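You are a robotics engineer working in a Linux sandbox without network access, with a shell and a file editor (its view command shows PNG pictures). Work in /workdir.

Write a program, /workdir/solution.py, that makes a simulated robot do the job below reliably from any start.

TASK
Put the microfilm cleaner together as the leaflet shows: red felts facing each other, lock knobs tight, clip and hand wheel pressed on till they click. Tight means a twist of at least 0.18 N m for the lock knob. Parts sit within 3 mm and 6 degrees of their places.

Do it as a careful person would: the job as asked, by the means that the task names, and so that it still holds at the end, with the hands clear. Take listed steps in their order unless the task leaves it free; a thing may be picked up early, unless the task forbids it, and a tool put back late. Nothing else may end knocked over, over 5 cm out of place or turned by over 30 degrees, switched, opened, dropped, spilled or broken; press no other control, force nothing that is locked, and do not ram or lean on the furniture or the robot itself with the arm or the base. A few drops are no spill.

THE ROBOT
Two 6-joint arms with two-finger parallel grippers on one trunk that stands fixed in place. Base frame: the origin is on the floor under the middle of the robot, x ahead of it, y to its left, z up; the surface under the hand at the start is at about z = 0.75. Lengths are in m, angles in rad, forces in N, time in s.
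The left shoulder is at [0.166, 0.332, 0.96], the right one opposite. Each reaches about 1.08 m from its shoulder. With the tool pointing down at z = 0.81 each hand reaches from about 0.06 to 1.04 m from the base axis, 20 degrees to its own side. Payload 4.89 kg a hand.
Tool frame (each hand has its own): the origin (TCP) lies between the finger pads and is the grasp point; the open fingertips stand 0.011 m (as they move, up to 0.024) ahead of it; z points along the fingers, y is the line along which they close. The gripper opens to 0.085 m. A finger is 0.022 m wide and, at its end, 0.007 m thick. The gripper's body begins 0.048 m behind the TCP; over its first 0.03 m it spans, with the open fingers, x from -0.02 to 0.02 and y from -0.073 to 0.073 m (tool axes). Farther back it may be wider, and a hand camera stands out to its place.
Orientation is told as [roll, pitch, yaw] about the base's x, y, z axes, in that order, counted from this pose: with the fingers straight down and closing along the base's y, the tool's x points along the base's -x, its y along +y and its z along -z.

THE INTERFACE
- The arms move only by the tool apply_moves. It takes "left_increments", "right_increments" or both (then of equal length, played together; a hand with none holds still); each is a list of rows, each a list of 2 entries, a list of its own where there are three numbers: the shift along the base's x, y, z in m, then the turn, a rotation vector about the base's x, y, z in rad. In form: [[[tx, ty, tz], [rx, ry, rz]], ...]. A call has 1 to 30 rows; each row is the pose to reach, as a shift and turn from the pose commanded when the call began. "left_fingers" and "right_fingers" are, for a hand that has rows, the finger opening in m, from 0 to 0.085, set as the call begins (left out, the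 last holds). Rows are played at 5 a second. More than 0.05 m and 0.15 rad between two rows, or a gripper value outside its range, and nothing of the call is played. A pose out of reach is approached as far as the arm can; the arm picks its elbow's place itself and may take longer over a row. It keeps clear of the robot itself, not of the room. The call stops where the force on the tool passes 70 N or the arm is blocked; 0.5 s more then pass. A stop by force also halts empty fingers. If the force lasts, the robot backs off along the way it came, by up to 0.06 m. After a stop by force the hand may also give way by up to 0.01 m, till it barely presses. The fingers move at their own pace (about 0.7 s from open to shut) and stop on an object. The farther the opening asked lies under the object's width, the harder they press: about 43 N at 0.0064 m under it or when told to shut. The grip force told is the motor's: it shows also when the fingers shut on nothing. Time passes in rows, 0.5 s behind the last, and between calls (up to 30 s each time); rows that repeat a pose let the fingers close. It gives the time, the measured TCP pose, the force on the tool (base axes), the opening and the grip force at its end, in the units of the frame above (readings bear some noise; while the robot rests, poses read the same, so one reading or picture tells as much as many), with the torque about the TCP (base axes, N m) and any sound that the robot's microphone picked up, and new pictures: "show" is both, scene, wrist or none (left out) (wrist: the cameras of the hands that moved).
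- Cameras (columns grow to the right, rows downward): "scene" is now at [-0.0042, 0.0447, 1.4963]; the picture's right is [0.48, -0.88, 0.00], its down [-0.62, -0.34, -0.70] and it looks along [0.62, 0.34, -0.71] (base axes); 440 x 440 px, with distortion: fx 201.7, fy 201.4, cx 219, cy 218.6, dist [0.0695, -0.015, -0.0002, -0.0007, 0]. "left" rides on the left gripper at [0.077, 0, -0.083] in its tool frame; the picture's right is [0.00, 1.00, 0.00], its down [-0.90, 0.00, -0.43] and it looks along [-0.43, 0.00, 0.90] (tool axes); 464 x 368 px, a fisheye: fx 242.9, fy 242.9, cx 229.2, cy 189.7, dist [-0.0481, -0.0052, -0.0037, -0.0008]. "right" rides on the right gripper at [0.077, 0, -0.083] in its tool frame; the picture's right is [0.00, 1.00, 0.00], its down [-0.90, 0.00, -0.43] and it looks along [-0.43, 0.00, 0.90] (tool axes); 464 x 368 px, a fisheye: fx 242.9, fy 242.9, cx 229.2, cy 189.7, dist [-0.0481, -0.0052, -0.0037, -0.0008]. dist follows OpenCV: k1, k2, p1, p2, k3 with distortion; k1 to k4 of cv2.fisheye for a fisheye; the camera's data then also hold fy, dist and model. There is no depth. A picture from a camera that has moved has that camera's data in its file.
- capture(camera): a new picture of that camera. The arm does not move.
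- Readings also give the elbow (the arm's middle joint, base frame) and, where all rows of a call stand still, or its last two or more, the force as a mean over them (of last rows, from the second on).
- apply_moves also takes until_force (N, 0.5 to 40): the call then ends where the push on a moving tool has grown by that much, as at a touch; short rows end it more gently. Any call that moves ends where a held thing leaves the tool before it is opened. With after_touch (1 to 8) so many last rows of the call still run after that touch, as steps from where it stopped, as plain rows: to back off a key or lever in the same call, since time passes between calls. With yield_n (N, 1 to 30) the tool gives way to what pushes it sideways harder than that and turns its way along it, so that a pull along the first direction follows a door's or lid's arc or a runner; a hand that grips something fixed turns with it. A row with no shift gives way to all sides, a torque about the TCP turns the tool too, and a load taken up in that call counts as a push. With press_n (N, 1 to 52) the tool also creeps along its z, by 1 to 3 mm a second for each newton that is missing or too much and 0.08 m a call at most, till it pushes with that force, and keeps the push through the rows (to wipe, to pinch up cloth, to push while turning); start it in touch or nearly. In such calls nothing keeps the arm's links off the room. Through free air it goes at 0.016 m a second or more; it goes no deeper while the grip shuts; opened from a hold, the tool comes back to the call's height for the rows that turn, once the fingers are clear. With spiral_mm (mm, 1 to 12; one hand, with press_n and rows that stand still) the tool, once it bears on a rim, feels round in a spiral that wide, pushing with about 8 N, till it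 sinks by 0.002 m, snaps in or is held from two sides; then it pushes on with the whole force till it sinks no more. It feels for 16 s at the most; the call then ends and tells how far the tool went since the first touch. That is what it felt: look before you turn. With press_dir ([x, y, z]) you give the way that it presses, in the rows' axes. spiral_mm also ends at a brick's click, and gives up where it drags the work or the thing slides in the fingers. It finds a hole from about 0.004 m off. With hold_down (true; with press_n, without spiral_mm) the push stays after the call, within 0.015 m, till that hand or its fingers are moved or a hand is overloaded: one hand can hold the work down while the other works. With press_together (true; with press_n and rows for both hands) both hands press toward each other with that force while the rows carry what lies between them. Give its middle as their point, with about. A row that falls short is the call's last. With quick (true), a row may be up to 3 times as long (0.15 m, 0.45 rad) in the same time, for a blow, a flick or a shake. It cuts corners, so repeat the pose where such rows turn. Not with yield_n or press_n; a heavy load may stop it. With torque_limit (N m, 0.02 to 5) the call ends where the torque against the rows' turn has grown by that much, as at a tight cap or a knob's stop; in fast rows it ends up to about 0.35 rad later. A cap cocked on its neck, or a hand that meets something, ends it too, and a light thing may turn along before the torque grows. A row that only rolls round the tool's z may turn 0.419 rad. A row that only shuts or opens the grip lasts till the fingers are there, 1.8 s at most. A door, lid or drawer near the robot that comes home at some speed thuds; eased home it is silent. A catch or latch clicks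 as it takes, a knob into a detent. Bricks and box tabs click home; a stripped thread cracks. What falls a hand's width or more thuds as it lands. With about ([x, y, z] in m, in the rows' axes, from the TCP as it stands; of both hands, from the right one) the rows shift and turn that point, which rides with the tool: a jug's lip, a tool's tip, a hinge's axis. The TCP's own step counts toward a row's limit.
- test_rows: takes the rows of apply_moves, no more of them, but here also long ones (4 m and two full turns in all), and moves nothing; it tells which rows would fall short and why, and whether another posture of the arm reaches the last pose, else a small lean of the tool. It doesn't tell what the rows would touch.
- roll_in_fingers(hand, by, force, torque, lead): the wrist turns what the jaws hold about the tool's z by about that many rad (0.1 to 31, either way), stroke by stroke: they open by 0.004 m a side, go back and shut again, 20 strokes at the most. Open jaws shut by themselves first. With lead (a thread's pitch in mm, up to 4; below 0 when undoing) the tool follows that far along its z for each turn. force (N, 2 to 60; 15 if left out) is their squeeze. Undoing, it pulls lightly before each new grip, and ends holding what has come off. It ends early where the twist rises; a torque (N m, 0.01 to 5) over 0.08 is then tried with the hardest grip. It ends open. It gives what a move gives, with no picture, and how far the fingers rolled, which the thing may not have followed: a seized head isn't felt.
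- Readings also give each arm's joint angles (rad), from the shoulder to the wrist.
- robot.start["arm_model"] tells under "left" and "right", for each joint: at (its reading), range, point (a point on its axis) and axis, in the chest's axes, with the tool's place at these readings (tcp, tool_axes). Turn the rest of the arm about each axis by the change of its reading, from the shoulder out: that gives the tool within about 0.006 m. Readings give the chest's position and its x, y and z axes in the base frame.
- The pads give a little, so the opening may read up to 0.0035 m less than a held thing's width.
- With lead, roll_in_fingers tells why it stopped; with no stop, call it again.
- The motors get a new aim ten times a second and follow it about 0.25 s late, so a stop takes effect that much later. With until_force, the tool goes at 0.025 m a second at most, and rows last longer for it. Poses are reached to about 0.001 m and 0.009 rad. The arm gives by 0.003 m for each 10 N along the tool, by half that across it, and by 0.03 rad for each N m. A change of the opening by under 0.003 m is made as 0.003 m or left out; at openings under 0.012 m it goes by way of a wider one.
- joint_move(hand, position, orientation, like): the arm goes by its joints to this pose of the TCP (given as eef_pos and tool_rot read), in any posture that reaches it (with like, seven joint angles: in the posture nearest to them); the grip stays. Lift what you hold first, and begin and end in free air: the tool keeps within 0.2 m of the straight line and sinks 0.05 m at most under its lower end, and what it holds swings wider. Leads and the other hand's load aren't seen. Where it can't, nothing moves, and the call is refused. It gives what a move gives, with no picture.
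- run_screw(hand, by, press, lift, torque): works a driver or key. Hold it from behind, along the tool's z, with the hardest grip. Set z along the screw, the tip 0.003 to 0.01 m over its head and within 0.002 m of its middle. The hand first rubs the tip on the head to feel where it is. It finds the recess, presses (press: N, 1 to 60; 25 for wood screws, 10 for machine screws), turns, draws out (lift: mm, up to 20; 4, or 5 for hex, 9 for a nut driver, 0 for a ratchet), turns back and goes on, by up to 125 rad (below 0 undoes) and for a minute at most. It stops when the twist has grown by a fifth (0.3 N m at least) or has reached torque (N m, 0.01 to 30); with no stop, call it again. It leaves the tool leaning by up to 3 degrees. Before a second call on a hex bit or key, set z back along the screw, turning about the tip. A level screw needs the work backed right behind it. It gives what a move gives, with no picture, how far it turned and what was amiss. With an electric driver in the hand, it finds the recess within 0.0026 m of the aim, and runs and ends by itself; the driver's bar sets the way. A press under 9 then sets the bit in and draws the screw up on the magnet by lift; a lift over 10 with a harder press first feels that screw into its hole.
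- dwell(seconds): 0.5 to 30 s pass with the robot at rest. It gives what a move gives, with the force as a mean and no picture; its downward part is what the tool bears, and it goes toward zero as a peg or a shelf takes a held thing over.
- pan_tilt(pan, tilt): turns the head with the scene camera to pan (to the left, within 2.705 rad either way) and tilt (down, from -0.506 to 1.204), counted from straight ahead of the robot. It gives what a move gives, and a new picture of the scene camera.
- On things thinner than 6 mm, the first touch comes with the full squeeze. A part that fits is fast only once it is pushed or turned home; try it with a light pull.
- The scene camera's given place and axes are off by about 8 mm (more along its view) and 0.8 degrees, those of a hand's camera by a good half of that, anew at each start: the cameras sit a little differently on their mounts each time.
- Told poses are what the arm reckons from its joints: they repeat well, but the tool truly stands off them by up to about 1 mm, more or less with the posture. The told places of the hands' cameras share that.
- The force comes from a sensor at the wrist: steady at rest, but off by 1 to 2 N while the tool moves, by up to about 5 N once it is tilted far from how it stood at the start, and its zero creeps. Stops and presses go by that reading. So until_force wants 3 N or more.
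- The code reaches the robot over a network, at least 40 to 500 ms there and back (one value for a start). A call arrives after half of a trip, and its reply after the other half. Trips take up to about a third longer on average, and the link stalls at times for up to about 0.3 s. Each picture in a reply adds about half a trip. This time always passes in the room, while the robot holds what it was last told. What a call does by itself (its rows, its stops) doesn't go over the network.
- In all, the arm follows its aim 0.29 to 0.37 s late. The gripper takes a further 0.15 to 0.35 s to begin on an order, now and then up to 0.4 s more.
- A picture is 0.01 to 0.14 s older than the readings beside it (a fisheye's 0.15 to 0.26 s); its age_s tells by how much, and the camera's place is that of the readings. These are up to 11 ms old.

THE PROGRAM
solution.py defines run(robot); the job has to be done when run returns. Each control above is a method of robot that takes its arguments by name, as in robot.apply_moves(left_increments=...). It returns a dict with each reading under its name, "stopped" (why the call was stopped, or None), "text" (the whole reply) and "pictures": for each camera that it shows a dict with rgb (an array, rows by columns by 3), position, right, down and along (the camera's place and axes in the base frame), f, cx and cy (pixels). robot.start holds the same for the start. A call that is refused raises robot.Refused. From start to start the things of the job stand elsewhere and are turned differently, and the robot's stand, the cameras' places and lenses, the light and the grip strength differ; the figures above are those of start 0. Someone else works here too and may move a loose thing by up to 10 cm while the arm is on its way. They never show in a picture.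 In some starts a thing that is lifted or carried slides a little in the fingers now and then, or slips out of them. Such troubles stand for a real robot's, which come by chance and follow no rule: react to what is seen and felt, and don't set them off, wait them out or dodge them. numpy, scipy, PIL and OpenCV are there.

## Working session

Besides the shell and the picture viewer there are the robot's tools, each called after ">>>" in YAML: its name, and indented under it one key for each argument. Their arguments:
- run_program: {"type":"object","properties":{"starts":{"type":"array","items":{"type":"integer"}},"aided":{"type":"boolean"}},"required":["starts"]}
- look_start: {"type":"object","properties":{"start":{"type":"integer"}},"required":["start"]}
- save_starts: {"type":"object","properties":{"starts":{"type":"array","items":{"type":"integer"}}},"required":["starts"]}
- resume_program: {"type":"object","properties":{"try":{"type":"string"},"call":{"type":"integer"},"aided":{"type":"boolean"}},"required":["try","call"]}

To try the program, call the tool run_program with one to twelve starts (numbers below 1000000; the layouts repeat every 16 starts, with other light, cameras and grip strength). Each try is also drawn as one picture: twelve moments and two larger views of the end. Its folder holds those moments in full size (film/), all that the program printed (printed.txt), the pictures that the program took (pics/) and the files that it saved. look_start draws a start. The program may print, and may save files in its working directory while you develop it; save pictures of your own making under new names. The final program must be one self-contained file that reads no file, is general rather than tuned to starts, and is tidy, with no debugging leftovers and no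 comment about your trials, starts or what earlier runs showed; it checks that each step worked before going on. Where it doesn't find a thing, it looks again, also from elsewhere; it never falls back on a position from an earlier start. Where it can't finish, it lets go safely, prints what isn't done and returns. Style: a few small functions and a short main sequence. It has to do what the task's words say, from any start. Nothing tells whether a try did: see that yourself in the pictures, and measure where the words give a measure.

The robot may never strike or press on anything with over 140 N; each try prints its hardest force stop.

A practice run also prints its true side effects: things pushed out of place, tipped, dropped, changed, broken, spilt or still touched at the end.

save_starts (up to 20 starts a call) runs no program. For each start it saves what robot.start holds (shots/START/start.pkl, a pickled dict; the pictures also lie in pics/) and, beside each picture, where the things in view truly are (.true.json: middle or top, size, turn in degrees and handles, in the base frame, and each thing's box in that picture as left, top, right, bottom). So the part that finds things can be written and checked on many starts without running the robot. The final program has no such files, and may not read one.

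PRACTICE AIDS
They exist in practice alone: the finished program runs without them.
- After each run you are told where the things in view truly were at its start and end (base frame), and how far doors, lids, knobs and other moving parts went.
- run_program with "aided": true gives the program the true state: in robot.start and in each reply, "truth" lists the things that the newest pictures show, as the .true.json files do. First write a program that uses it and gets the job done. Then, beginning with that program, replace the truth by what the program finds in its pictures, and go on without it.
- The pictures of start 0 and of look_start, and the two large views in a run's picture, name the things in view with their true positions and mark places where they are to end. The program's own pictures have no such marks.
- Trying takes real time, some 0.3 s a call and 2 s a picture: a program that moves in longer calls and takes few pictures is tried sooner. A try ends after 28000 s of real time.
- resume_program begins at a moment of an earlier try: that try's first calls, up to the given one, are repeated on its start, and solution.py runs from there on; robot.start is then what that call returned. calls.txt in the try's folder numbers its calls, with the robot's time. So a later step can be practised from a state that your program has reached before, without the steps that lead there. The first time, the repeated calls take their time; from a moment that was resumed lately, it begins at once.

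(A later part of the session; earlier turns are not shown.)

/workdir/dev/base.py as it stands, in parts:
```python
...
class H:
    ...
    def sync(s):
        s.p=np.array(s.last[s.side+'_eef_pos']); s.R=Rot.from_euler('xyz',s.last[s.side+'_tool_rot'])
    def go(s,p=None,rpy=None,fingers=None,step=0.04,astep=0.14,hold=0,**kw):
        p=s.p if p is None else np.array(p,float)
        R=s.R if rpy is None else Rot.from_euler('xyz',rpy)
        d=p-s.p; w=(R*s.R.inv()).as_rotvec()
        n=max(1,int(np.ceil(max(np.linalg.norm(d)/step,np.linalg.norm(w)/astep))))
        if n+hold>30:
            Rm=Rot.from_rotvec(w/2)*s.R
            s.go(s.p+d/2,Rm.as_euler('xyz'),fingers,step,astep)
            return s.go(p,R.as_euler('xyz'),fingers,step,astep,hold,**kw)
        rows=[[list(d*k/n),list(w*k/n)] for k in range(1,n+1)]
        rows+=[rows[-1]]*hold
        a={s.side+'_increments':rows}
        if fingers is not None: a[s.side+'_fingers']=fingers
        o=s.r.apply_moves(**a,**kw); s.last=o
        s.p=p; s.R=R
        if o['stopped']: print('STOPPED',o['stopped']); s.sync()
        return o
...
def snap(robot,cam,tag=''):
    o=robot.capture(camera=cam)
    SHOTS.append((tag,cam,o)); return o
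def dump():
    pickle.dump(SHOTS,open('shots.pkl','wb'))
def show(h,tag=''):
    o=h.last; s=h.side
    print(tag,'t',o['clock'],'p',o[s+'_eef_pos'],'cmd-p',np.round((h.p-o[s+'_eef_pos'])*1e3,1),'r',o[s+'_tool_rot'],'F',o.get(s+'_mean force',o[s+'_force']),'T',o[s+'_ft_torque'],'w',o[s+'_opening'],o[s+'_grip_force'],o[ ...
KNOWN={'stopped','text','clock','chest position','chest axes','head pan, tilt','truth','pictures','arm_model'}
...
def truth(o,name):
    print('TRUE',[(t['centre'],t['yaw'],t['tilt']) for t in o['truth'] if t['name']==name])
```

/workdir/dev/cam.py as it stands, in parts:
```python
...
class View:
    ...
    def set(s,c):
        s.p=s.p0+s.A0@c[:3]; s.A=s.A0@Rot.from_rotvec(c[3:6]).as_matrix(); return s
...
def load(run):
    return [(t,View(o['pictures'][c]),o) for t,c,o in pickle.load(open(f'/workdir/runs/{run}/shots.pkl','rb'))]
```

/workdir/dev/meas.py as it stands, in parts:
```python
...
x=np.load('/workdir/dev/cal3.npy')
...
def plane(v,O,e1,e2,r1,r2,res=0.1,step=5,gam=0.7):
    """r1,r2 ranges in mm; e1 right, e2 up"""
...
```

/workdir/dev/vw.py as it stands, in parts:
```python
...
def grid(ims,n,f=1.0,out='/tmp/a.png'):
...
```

View /tmp/a.png

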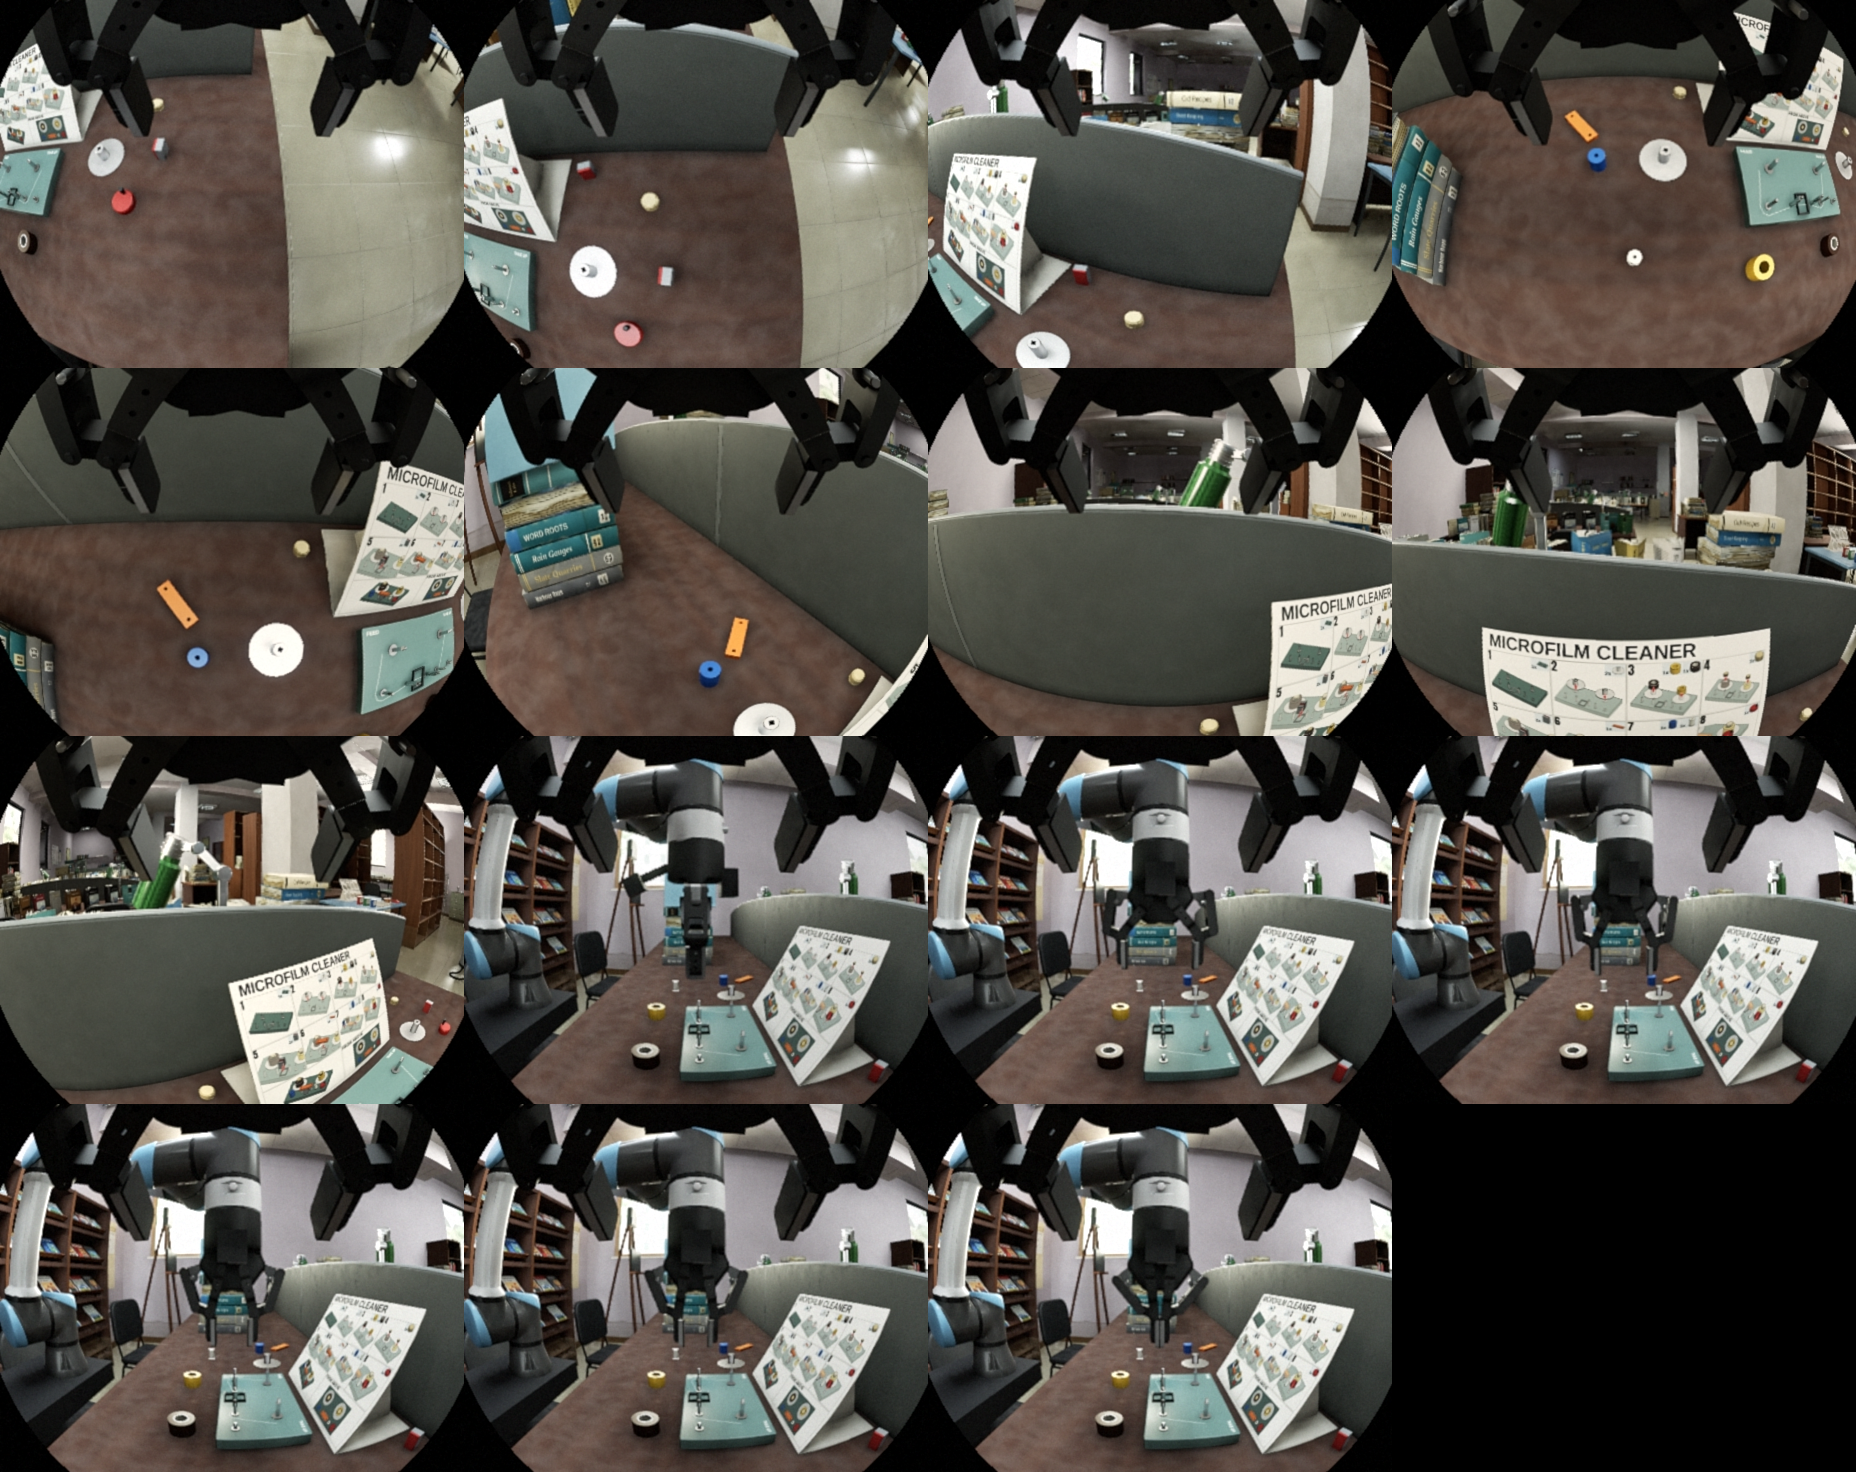

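```bash
cd /workdir; cat > dev/t.py <<'E'
from meas import *
S=load('006_start3')
Hh=[v for t,v,o in S if t=='hand']
ims=[plane(v,[0.55,0.2,1.0],[1,0,0],[0,0,1],(-110,110),(-40,160),res=0.36,step=10,gam=0.5) for v in Hh]
grid(ims,3)
E_=[v for t,v,o in S if t=='env']
for v in E_[3:]: v.set(x[:6])
ims=[plane(v,[0.61,0.4,0.75],[0,-1,0],[1,0,0],(-850,800),(-450,480),res=1.8,step=50) for v in [E_[i] for i in (0,1,3,4,5)]]
ims.append(plane(E_[7],[1.0,0.4,0.75],[0,-1,0],[0,0,1],(-850,800),(-50,600),res=1.8,step=50))
grid(ims,2,1,'/tmp/b.png')
E
python3 dev/t.py
```

```text
(no output)
```

View /tmp/a.png

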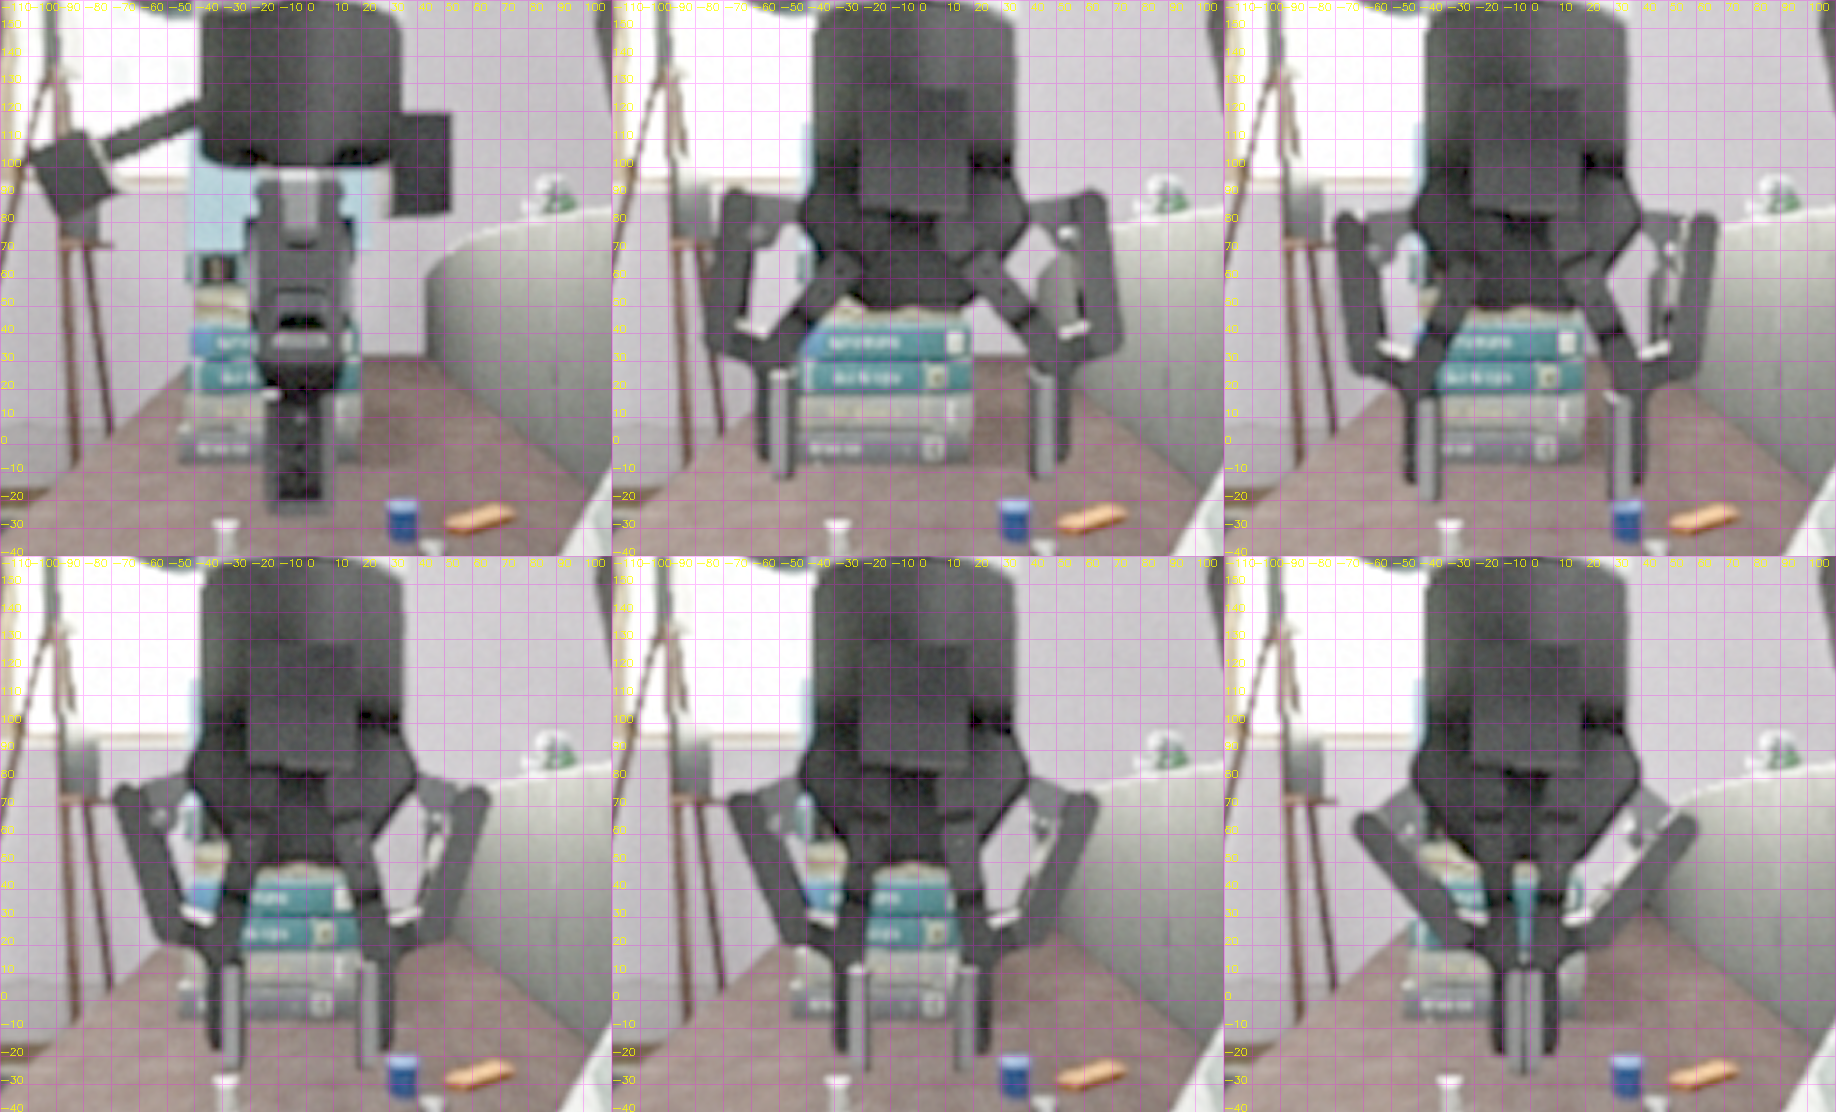

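View /tmp/b.png

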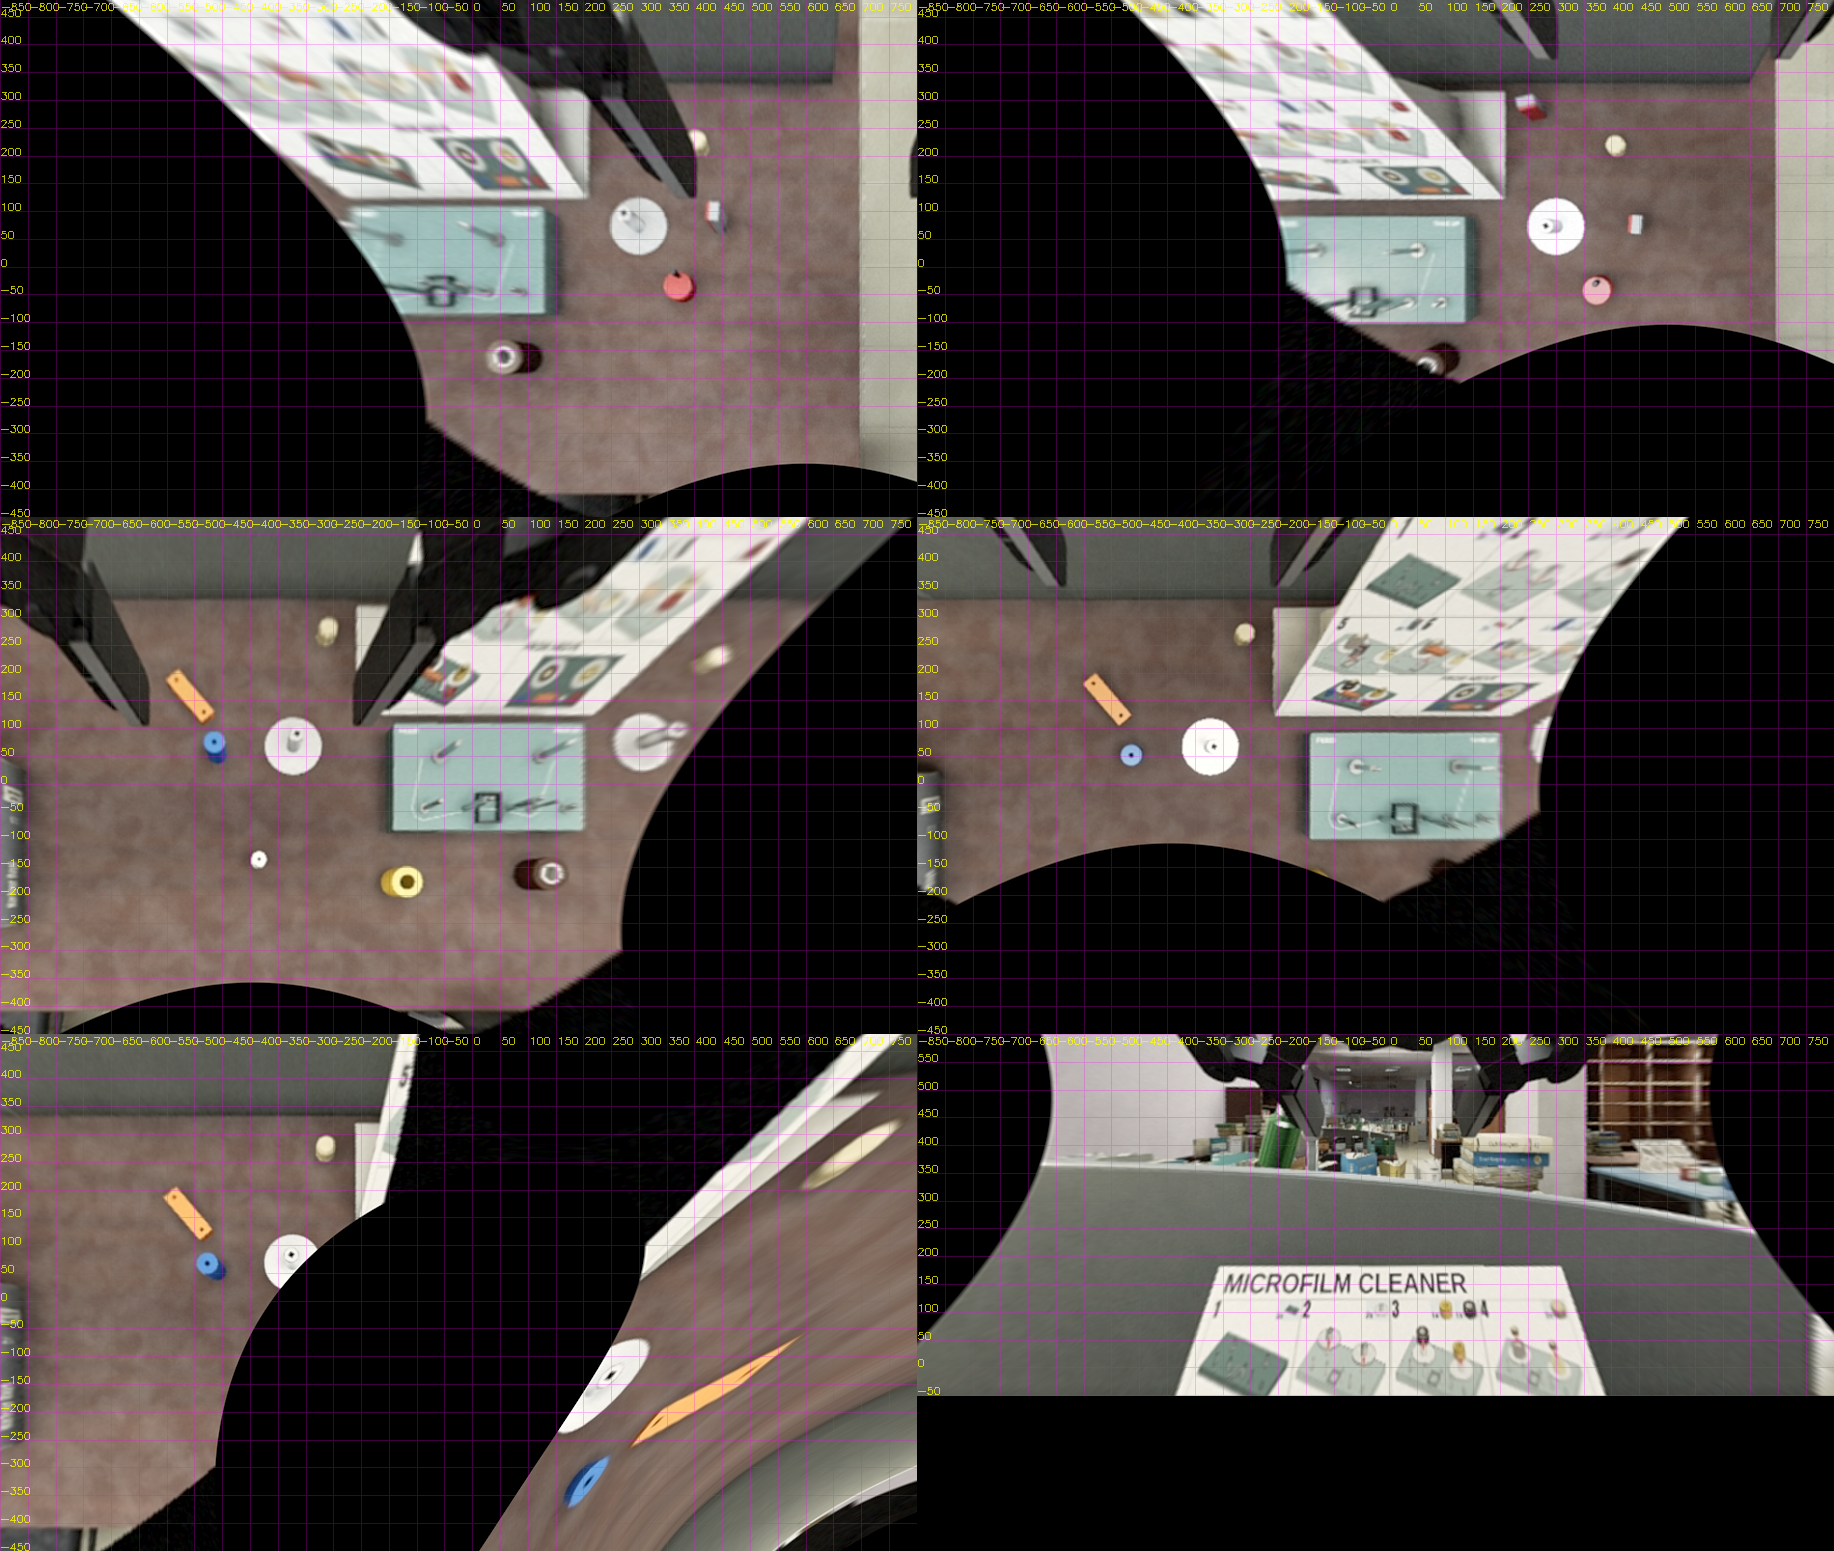

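```bash
cd /workdir; cat > dev/e5.py <<'E'
def pick(L,x,y,z,yaw,w):
    L.go([L.p[0],L.p[1],0.92])
    L.go([x,y,0.92],[0,0,yaw],fingers=w)
    L.go([x,y,z],hold=1); show(L,'at')
    L.go(fingers=0.0,hold=2); show(L,'grip'); snap(L.r,'left','grip')
    L.go([x,y,0.92])
def put(L,u,v,z0,z1,yaw,name,force=6):
    X,Y=0.6104+u,0.4002+v
    L.go([X,Y,0.92],[0,0,yaw]); L.go([X,Y,z0],hold=1); show(L,'above '+name); snap(L.r,'left','above')
    L.go([X,Y,z1-0.004],step=0.004,until_force=force); show(L,'down (seat %.4f)'%z1)
    if L.p[2]>z1+0.002:
        L.go(hold=3,press_n=8,spiral_mm=3); L.sync(); show(L,'spiral')
def letgo(L,w,name):
    L.go(fingers=w,hold=2); L.go([L.p[0],L.p[1],0.90]); truth(snap(L.r,'left','done'),name)
def run(robot):
    L=H(robot,'left'); R=H(robot,'right')
    R.go([0.35,-0.45,1.05])
    pick(L,0.6773,0.7244,0.787,np.radians(-30),0.05)
    put(L,0.033,0.085,0.872,0.820,0,'platter'); letgo(L,0.04,'film platter')
    pick(L,0.4476,0.3011,0.785,0,0.075)
    put(L,0.033,0.085,0.872,0.821,0,'roll'); letgo(L,0.07,'film roll')
    pick(L,0.825,-0.0105,0.778,0,0.05)
    L.go([0.6,0.1,0.92])
    put(L,0.033,0.085,0.868,0.850,0,'knob')
    for k in range(4):
        o=robot.roll_in_fingers(hand='left',by=6.0,force=15,torque=0.25,lead=1.0); L.last=o; L.sync(); show(L,'roll'); print(o['text'].split('\n')[-2:]); truth(snap(robot,'left','knob'),'lock knob')
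    letgo(L,0.045,'lock knob')
    dump()
E
cat dev/base.py dev/e5.py > solution.py
```

```text
(no output)
```

>>> run_program:
  starts: [3]
  aided: true

```text
start 3: the program ran to its end; ended at 197 s after 50 calls; force stops 0; side effects: none; picture: runs/007_start3/film.png
truly, at the start (base frame, m): film platter middle [0.677, 0.724, 0.769], turned -120.0 degrees; film platter middle [0.683, 0.098, 0.769], turned -63.0 degrees; film roll middle [0.447, 0.3, 0.767], turned 128.0 degrees; empty core middle [0.433, 0.54, 0.767], turned -177.0 degrees; guide roller middle [0.47, 0.786, 0.77], turned -153.0 degrees; dust roller middle [0.663, 0.86, 0.769], turned -171.0 degrees; felt pad block middle [0.886, 0.131, 0.77], turned 104.0 degrees; felt pad block middle [0.685, -0.048, 0.77], turned -4.0 degrees; lock knob middle [0.875, 0.665, 0.759], turned -164.0 degrees; lock knob middle [0.825, -0.011, 0.759], turned -142.0 degrees; pad clip middle [0.76, 0.906, 0.756], turned -139.0 degrees; hand wheel middle [0.571, 0.021, 0.77], turned -10.0 degrees; cleaner deck middle [0.61, 0.4, 0.79], turned -90.0 degrees; leaflet middle [0.829, 0.4, 0.883], turned -90.0 degrees
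truly, at the end (base frame, m): film platter middle [0.643, 0.485, 0.802], turned -90.0 degrees; film platter middle [0.683, 0.098, 0.769], turned -63.0 degrees; film roll middle [0.642, 0.486, 0.803], turned 129.0 degrees; empty core middle [0.433, 0.54, 0.767], turned -177.0 degrees; guide roller middle [0.47, 0.786, 0.77], turned -153.0 degrees; felt pad block middle [0.886, 0.131, 0.77], turned 104.0 degrees; felt pad block middle [0.685, -0.048, 0.77], turned -4.0 degrees; lock knob middle [0.875, 0.665, 0.759], turned -164.0 degrees; lock knob middle [0.643, 0.485, 0.832], turned -84.0 degrees; hand wheel middle [0.571, 0.021, 0.77], turned -10.0 degrees; cleaner deck middle [0.61, 0.4, 0.79], turned -90.0 degrees; leaflet middle [0.829, 0.4, 0.883], turned -90.0 degrees; lamp three post middle [1.03, 0.55, 1.012], turned to 0.0 degrees (shut -25.0, open 25.0)
truly, parts that move: lamp three post turns from -25 (shut) to 25 (open) degrees: 0 at the start, 0 to 0 on the way, 0 at the end
, 0.8683] cmd-p [-0.1  0.  -0.3] r [0.0, -0.002, -0.001] F [0.1, 0.3, -0.7] T [-0.05, 0.01, 0.0] w 0.0316 40.5 None {}
STOPPED stopped in row 5 (left hand): the force on the tool changed by as much as was asked; the commanded pose now lies on the row's line, as far along as the tool got
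down (seat 0.8500) t 72.5 p [0.6431, 0.4849, 0.8554] cmd-p [0. 0. 0.] r [0.0, 0.0, -0.001] F [0.6, 0.4, 0.3] T [-0.07, 0.12, 0.01] w 0.0316 40.9 stopped in row 5 (left hand): the force on the tool changed by as much as was asked; the commanded pose now lies on the row's line, as far along as the tool got {'stopped in row 5 (left hand)': "the force on the tool changed by as much as was asked; the commanded pose now lies on the row's line, as far along as the tool got"}
STOPPED stopped in row 4 (left hand): it sank and bears again, or is held from two sides; the commanded pose is now the measured one
spiral t 79.0 p [0.6431, 0.4848, 0.8552] cmd-p [0. 0. 0.] r [0.007, -0.003, 0.011] F [-0.64, 0.46, 7.29] T [0.03, 0.14, 0.02] w 0.0316 40.9 stopped in row 4 (left hand): it sank and bears again, or is held from two sides; the commanded pose is now the measured one {'the left tool went since the first touch': [0.0, -0.0001, -0.0001], 'stopped in row 4 (left hand)': 'it sank and bears again, or is held from two sides; the commanded pose is now the measured one'}
roll t 108.2 p [0.6439, 0.4851, 0.8543] cmd-p [0. 0. 0.] r [0.009, -0.005, 0.292] F [1.07, -0.59, -0.73] T [0.08, 0.16, 0.0] w 0.0476 0.1 None {'fingers rolled': 6.004, 'strokes': 4}
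['fingers rolled: 6.004', 'strokes: 4']
TRUE [([0.643, 0.485, 0.835], -126.0, 0)]
roll t 139.2 p [0.6436, 0.4847, 0.8539] cmd-p [0. 0. 0.] r [0.023, -0.01, 0.572] F [0.62, 0.61, -0.35] T [-0.06, 0.1, -0.02] w 0.0476 0.0 None {'fingers rolled': 6.004, 'strokes': 4}
['fingers rolled: 6.004', 'strokes: 4']
TRUE [([0.643, 0.485, 0.834], -111.0, 0)]
roll t 171.4 p [0.6433, 0.4846, 0.8533] cmd-p [0. 0. 0.] r [0.016, -0.016, 0.854] F [0.69, 0.09, -0.71] T [-0.01, 0.1, -0.01] w 0.0473 0.1 None {'fingers rolled': 6.004, 'strokes': 4}
['fingers rolled: 6.004', 'strokes: 4']
TRUE [([0.643, 0.485, 0.833], -97.0, 0)]
roll t 192.5 p [0.6435, 0.4848, 0.8523] cmd-p [0. 0. 0.] r [-0.004, 0.014, -2.007] F [-0.15, 0.15, -0.75] T [-0.04, -0.02, -0.01] w 0.0468 0.1 None {'fingers rolled': 6.004, 'strokes': 3}
['fingers rolled: 6.004', 'strokes: 3']
TRUE [([0.643, 0.485, 0.832], -84.0, 0)]
TRUE [([0.875, 0.665, 0.759], -164.0, 0), ([0.643, 0.485, 0.832], -84.0, 0)]
```

```bash
cd /workdir; cat $(ls -d runs/* | tail -1)/printed.txt | cut -c1-700
```

```text
at t 10.3 p [0.6767, 0.7247, 0.7868] cmd-p [ 0.6 -0.3  0.2] r [-0.005, 0.0, -0.518] F [0.8, -0.1, -0.6] T [0.01, 0.1, 0.0] w 0.0504 0.1 None {}
grip t 12.5 p [0.6768, 0.7246, 0.7872] cmd-p [ 0.5 -0.2 -0.2] r [-0.005, 0.0, -0.518] F [0.39, -0.07, -0.34] T [-0.09, 0.05, -0.03] w 0.0249 40.7 None {}
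above platter t 18.7 p [0.6439, 0.4852, 0.8719] cmd-p [-0.5  0.   0.1] r [-0.002, 0.004, -0.002] F [0.3, -0.5, -0.9] T [0.06, 0.04, 0.01] w 0.0249 40.3 None {}
STOPPED stopped in row 15 (left hand): the force on the tool changed by as much as was asked; the commanded pose now lies on the row's line, as far along as the tool got
down (seat 0.8200) t 23.4 p [0.6436, 0.4849, 0.8201] cmd-p [0. 0. 0.] r [-0.002, 0.002, -0.002] F [0.3, 0.4, -0.2] T [-0.02, -0.02, 0.0] w 0.0249 40.7 stopped in row 15 (left hand): the force on the tool changed by as much as was asked; the commanded pose now lies on the row's line, as far along as the tool got {'stopped in row 15 (left hand)': "the force on the tool changed by as much as was asked; the commanded pose now lies on the row's line, as far along as the tool got"}
TRUE [([0.643, 0.485, 0.802], -90.0, 0), ([0.683, 0.098, 0.769], -63.0, 0)]
at t 32.8 p [0.4475, 0.3012, 0.785] cmd-p [ 0.1 -0.1  0. ] r [0.002, 0.0, -0.002] F [-0.2, -0.4, -0.7] T [0.05, -0.02, -0.01] w 0.0748 0.0 None {}
grip t 35.3 p [0.4475, 0.3012, 0.7851] cmd-p [ 0.1 -0.1 -0.1] r [0.002, -0.002, 0.0] F [0.22, -0.41, -0.72] T [0.08, -0.01, 0.0] w 0.0563 40.5 None {}
above roll t 41.4 p [0.6426, 0.4857, 0.8722] cmd-p [ 0.8 -0.5 -0.2] r [0.002, 0.0, -0.002] F [1.0, 0.0, -1.1] T [0.01, 0.14, 0.01] w 0.0563 40.2 None {}
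STOPPED stopped in row 14 (left hand): the force on the tool changed by as much as was asked; the commanded pose now lies on the row's line, as far along as the tool got
down (seat 0.8210) t 46.0 p [0.643, 0.4859, 0.8212] cmd-p [0. 0. 0.] r [0.002, -0.002, 0.0] F [0.5, -0.8, 0.7] T [0.11, 0.05, 0.01] w 0.0563 40.1 stopped in row 14 (left hand): the force on the tool changed by as much as was asked; the commanded pose now lies on the row's line, as far along as the tool got {'stopped in row 14 (left hand)': "the force on the tool changed by as much as was asked; the commanded pose now lies on the row's line, as far along as the tool got"}
TRUE [([0.642, 0.486, 0.803], 129.0, 0)]
at t 56.8 p [0.8251, -0.0109, 0.7778] cmd-p [-0.1  0.4  0.2] r [0.002, -0.001, 0.0] F [1.5, -0.2, -0.8] T [0.02, 0.21, 0.0] w 0.0504 0.0 None {}
grip t 59.3 p [0.8251, -0.011, 0.7783] cmd-p [-0.1  0.5 -0.3] r [0.0, -0.002, 0.0] F [1.7, -0.35, -0.63] T [0.1, 0.29, -0.01] w 0.0316 41.1 None {}
above knob t 70.1 p [0.6435, 0.4852, 0.8683] cmd-p [-0.1  0.  -0.3] r [0.0, -0.002, -0.001] F [0.1, 0.3, -0.7] T [-0.05, 0.01, 0.0] w 0.0316 40.5 None {}
STOPPED stopped in row 5 (left hand): the force on the tool changed by as much as was asked; the commanded pose now lies on the row's line, as far along as the tool got
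down (seat 0.8500) t 72.5 p [0.6431, 0.4849, 0.8554] cmd-p [0. 0. 0.] r [0.0, 0.0, -0.001] F [0.6, 0.4, 0.3] T [-0.07, 0.12, 0.01] w 0.0316 40.9 stopped in row 5 (left hand): the force on the tool changed by as much as was asked; the commanded pose now lies on the row's line, as far along as the tool got {'stopped in row 5 (left hand)': "the force on the tool changed by as much as was asked; the commanded pose now lies on the row's line, as far along as the tool got"}
STOPPED stopped in row 4 (left hand): it sank and bears again, or is held from two sides; the commanded pose is now the measured one
spiral t 79.0 p [0.6431, 0.4848, 0.8552] cmd-p [0. 0. 0.] r [0.007, -0.003, 0.011] F [-0.64, 0.46, 7.29] T [0.03, 0.14, 0.02] w 0.0316 40.9 stopped in row 4 (left hand): it sank and bears again, or is held from two sides; the commanded pose is now the measured one {'the left tool went since the first touch': [0.0, -0.0001, -0.0001], 'stopped in row 4 (left hand)': 'it sank and bears again, or is held from two sides; the commanded pose is now the measured one'}
roll t 108.2 p [0.6439, 0.4851, 0.8543] cmd-p [0. 0. 0.] r [0.009, -0.005, 0.292] F [1.07, -0.59, -0.73] T [0.08, 0.16, 0.0] w 0.0476 0.1 None {'fingers rolled': 6.004, 'strokes': 4}
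['fingers rolled: 6.004', 'strokes: 4']
TRUE [([0.643, 0.485, 0.835], -126.0, 0)]
roll t 139.2 p [0.6436, 0.4847, 0.8539] cmd-p [0. 0. 0.] r [0.023, -0.01, 0.572] F [0.62, 0.61, -0.35] T [-0.06, 0.1, -0.02] w 0.0476 0.0 None {'fingers rolled': 6.004, 'strokes': 4}
['fingers rolled: 6.004', 'strokes: 4']
TRUE [([0.643, 0.485, 0.834], -111.0, 0)]
roll t 171.4 p [0.6433, 0.4846, 0.8533] cmd-p [0. 0. 0.] r [0.016, -0.016, 0.854] F [0.69, 0.09, -0.71] T [-0.01, 0.1, -0.01] w 0.0473 0.1 None {'fingers rolled': 6.004, 'strokes': 4}
['fingers rolled: 6.004', 'strokes: 4']
TRUE [([0.643, 0.485, 0.833], -97.0, 0)]
roll t 192.5 p [0.6435, 0.4848, 0.8523] cmd-p [0. 0. 0.] r [-0.004, 0.014, -2.007] F [-0.15, 0.15, -0.75] T [-0.04, -0.02, -0.01] w 0.0468 0.1 None {'fingers rolled': 6.004, 'strokes': 3}
['fingers rolled: 6.004', 'strokes: 3']
TRUE [([0.643, 0.485, 0.832], -84.0, 0)]
TRUE [([0.875, 0.665, 0.759], -164.0, 0), ([0.643, 0.485, 0.832], -84.0, 0)]
```

```bash
cd /workdir; tail -8 runs/007_start3/calls.txt; cat > dev/e6.py <<'E'
def run(robot):
    L=H(robot,'left')
    for k in range(3):
        o=robot.roll_in_fingers(hand='left',by=8.0,force=15,torque=0.25,lead=1.0); L.last=o; L.sync(); show(L,'roll'); print(o['text'].split('\n')[-3:]); truth(snap(robot,'left','knob'),'lock knob')
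        if o['fingers rolled']<7.9: break
    L.go(rpy=[0,0,L.last['left_tool_rot'][2]],fingers=0.0,hold=2); show(L,'regrip')
    for k in range(5):
        y=L.R.as_euler('xyz')[2]
        L.go(rpy=[0,0,y-0.01],hold=2); show(L,'twist')
        if abs(L.last['left_ft_torque'][2])>0.22: break
    letgo(L,0.045,'lock knob')
    L.go([0.55,0.2,0.93],[0,0,0])
    # felt: closes along its 30 mm side
    yaw=np.radians(-4+90)
    pick(L,0.6852,-0.0480-0.0025,0.801,yaw,0.05)
    put(L,-0.054+0.0102+0.0025,0.005,0.85,0.831,0,'felt',force=6)
    letgo(L,0.034,'felt pad block')
    pick(L,0.7605,0.9065,0.777,np.radians(-139+180),0.045)
    put(L,-0.054,0.005,0.865,0.8485,np.pi/2,'clip',force=10)
    L.go(hold=5,press_n=30); L.sync(); show(L,'press'); truth(snap(robot,'left','clip'),'pad clip')
    L.go(hold=5,press_n=50); L.sync(); show(L,'press'); truth(snap(robot,'left','clip'),'pad clip')
    letgo(L,0.036,'pad clip')
    pick(L,0.6633,0.8609,0.790,0,0.05)
    put(L,-0.054,0.110,0.865,0.823,0,'dust'); letgo(L,0.044,'dust roller')
    pick(L,0.4708,0.7873,0.792,0,0.045)
    put(L,-0.054,-0.070,0.867,0.825,np.pi/2,'guide'); letgo(L,0.032,'guide roller')
    pick(L,0.5713,0.0207,0.776,np.radians(-10),0.07)
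    put(L,-0.054,-0.126,0.832,0.809,-np.pi/2,'wheel',force=10)
    L.go(hold=5,press_n=30); L.sync(); show(L,'press'); truth(snap(robot,'left','wheel'),'hand wheel')
    L.go(hold=5,press_n=50); L.sync(); show(L,'press'); truth(snap(robot,'left','wheel'),'hand wheel')
    letgo(L,0.06,'hand wheel')
    L.go([0.6,0.4,0.93],[0,0,0],hold=2); snap(robot,'left','end')
    dump()
E
sed -i "s/not k.startswith(('left_','right_','left j','right j'))/not k.startswith(('left_','right_','left j','right j','stopped'))/; s/print('STOPPED',o\['stopped'\]); s.sync()/s.sync()/" dev/base.py
cat dev/base.py dev/e5.py dev/e6.py > solution.py
```

```text
43 139.5 s capture
44 171.4 s roll_in_fingers
45 171.8 s capture
46 192.5 s roll_in_fingers
47 192.9 s capture
48 194.6 s apply_moves
49 196.0 s apply_moves
50 196.3 s capture
```

>>> resume_program:
  try: "007_start3"
  call: 46
  aided: true

```text
start 3: the program ran to its end; ended at 399 s after 88 calls; force stops 0; side effects: none; picture: runs/008_start3/film.png
truly, at the start (base frame, m): film platter middle [0.677, 0.724, 0.769], turned -120.0 degrees; film platter middle [0.683, 0.098, 0.769], turned -63.0 degrees; film roll middle [0.447, 0.3, 0.767], turned 128.0 degrees; empty core middle [0.433, 0.54, 0.767], turned -177.0 degrees; guide roller middle [0.47, 0.786, 0.77], turned -153.0 degrees; dust roller middle [0.663, 0.86, 0.769], turned -171.0 degrees; felt pad block middle [0.886, 0.131, 0.77], turned 104.0 degrees; felt pad block middle [0.685, -0.048, 0.77], turned -4.0 degrees; lock knob middle [0.875, 0.665, 0.759], turned -164.0 degrees; lock knob middle [0.825, -0.011, 0.759], turned -142.0 degrees; pad clip middle [0.76, 0.906, 0.756], turned -139.0 degrees; hand wheel middle [0.571, 0.021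, 0.77], turned -10.0 degrees; cleaner deck middle [0.61, 0.4, 0.79], turned -90.0 degrees; leaflet middle [0.829, 0.4, 0.883], turned -90.0 degrees
truly, at the end (base frame, m): film platter middle [0.643, 0.485, 0.802], turned -90.0 degrees; film platter middle [0.683, 0.098, 0.769], turned -63.0 degrees; film roll middle [0.642, 0.486, 0.803], turned 129.0 degrees; empty core middle [0.433, 0.54, 0.767], turned -177.0 degrees; guide roller middle [0.556, 0.33, 0.803], turned -65.0 degrees; dust roller middle [0.556, 0.51, 0.802], turned -170.0 degrees; felt pad block middle [0.886, 0.131, 0.77], turned 104.0 degrees; felt pad block middle [0.567, 0.405, 0.8], turned -90.0 degrees; lock knob middle [0.643, 0.485, 0.831], turned 176.0 degrees; pad clip middle [0.556, 0.405, 0.827], turned -90.0 degrees; hand wheel middle [0.556, 0.274, 0.804], turned -89.0 degrees; cleaner deck middle [0.61, 0.4, 0.79], turned -90.0 degrees; leaflet middle [0.829, 0.4, 0.883], turned -90.0 degrees
truly, parts that move: lamp three post turns from -25 (shut) to 25 (open) degrees: 0 at the start, 0 to 0 on the way, 0 at the end
t t 332.6 p [0.5562, 0.5099, 0.8461] cmd-p [ 0.2  0.3 18.9] r [0.002, 0.003, 0.002] F [0.3, 0.8, -0.5] T [-0.11, 0.04, -0.01] w 0.0336 40.7 None {}
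down (seat 0.8230) t 336.6 p [0.5559, 0.5096, 0.8065] cmd-p [0. 0. 0.] r [0.0, 0.003, 0.002] F [1.3, 0.5, -0.1] T [-0.05, 0.09, 0.0] w 0.0336 40.4 stopped in row 12 (left hand): the force on the tool changed by as much as was asked; the commanded pose now lies on the row's line, as far along as the tool got {}
TRUE [([0.556, 0.51, 0.802], -170.0, 0)]
at t 347.9 p [0.4711, 0.7876, 0.7921] cmd-p [-0.3 -0.3 -0.1] r [0.0, 0.004, 0.002] F [0.2, 0.3, -0.3] T [-0.04, 0.01, -0.01] w 0.0445 0.1 None {}
grip t 350.0 p [0.4711, 0.7876, 0.7921] cmd-p [-0.3 -0.3 -0.1] r [0.0, 0.004, 0.002] F [0.24, 0.21, -0.03] T [-0.05, 0.01, -0.01] w 0.0221 40.9 None {}
above guide t 357.2 p [0.5567, 0.33, 0.8666] cmd-p [-0.3  0.2  0.4] r [0.005, 0.004, 1.569] F [-0.4, -0.3, 0.3] T [0.04, -0.08, 0.0] w 0.0221 40.8 None {}
down (seat 0.8250) t 361.2 p [0.5567, 0.3303, 0.825] cmd-p [0. 0. 0.] r [0.007, 0.004, 1.569] F [0.2, -0.7, 0.2] T [0.1, -0.03, -0.01] w 0.0221 40.7 stopped in row 12 (left hand): the force on the tool changed by as much as was asked; the commanded pose now lies on the row's line, as far along as the tool got {}
TRUE [([0.556, 0.33, 0.803], -65.0, 0)]
at t 371.6 p [0.571, 0.0208, 0.7759] cmd-p [ 0.3 -0.1  0.1] r [0.0, -0.002, -0.176] F [0.9, 0.2, -0.6] T [-0.02, 0.12, -0.01] w 0.07 0.0 None {}
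grip t 373.8 p [0.5711, 0.0208, 0.7762] cmd-p [ 0.2 -0.1 -0.2] r [-0.002, -0.002, -0.176] F [0.94, -0.12, -0.78] T [0.05, 0.13, 0.0] w 0.0501 40.4 None {}
above wheel t 380.9 p [0.5563, 0.2738, 0.8321] cmd-p [ 0.1  0.4 -0.1] r [-0.004, -0.005, -1.566] F [1.4, 0.5, -0.8] T [-0.08, 0.19, -0.01] w 0.0501 40.0 None {}
down (seat 0.8090) t 383.8 p [0.5566, 0.2742, 0.8107] cmd-p [0. 0. 0.] r [-0.004, -0.005, -1.566] F [1.2, -0.2, 0.7] T [0.02, 0.13, -0.01] w 0.0501 40.3 stopped in row 7 (left hand): the force on the tool changed by as much as was asked; the commanded pose now lies on the row's line, as far along as the tool got {}
press t 385.9 p [0.5569, 0.2742, 0.8088] cmd-p [0. 0. 0.] r [0.0, -0.004, -1.565] F [-3.74, 1.56, 22.93] T [0.0, 0.14, 0.0] w 0.0501 40.5 None {}
TRUE [([0.556, 0.274, 0.804], -89.0, 0)]
press t 388.6 p [0.5571, 0.2737, 0.8013] cmd-p [0. 0. 0.] r [0.0, 0.0, -1.567] F [-6.54, 0.2, 40.64] T [0.09, 0.35, -0.02] w 0.0501 40.6 None {}
TRUE [([0.556, 0.274, 0.804], -89.0, 0)]
TRUE [([0.556, 0.274, 0.804], -89.0, 0)]
```

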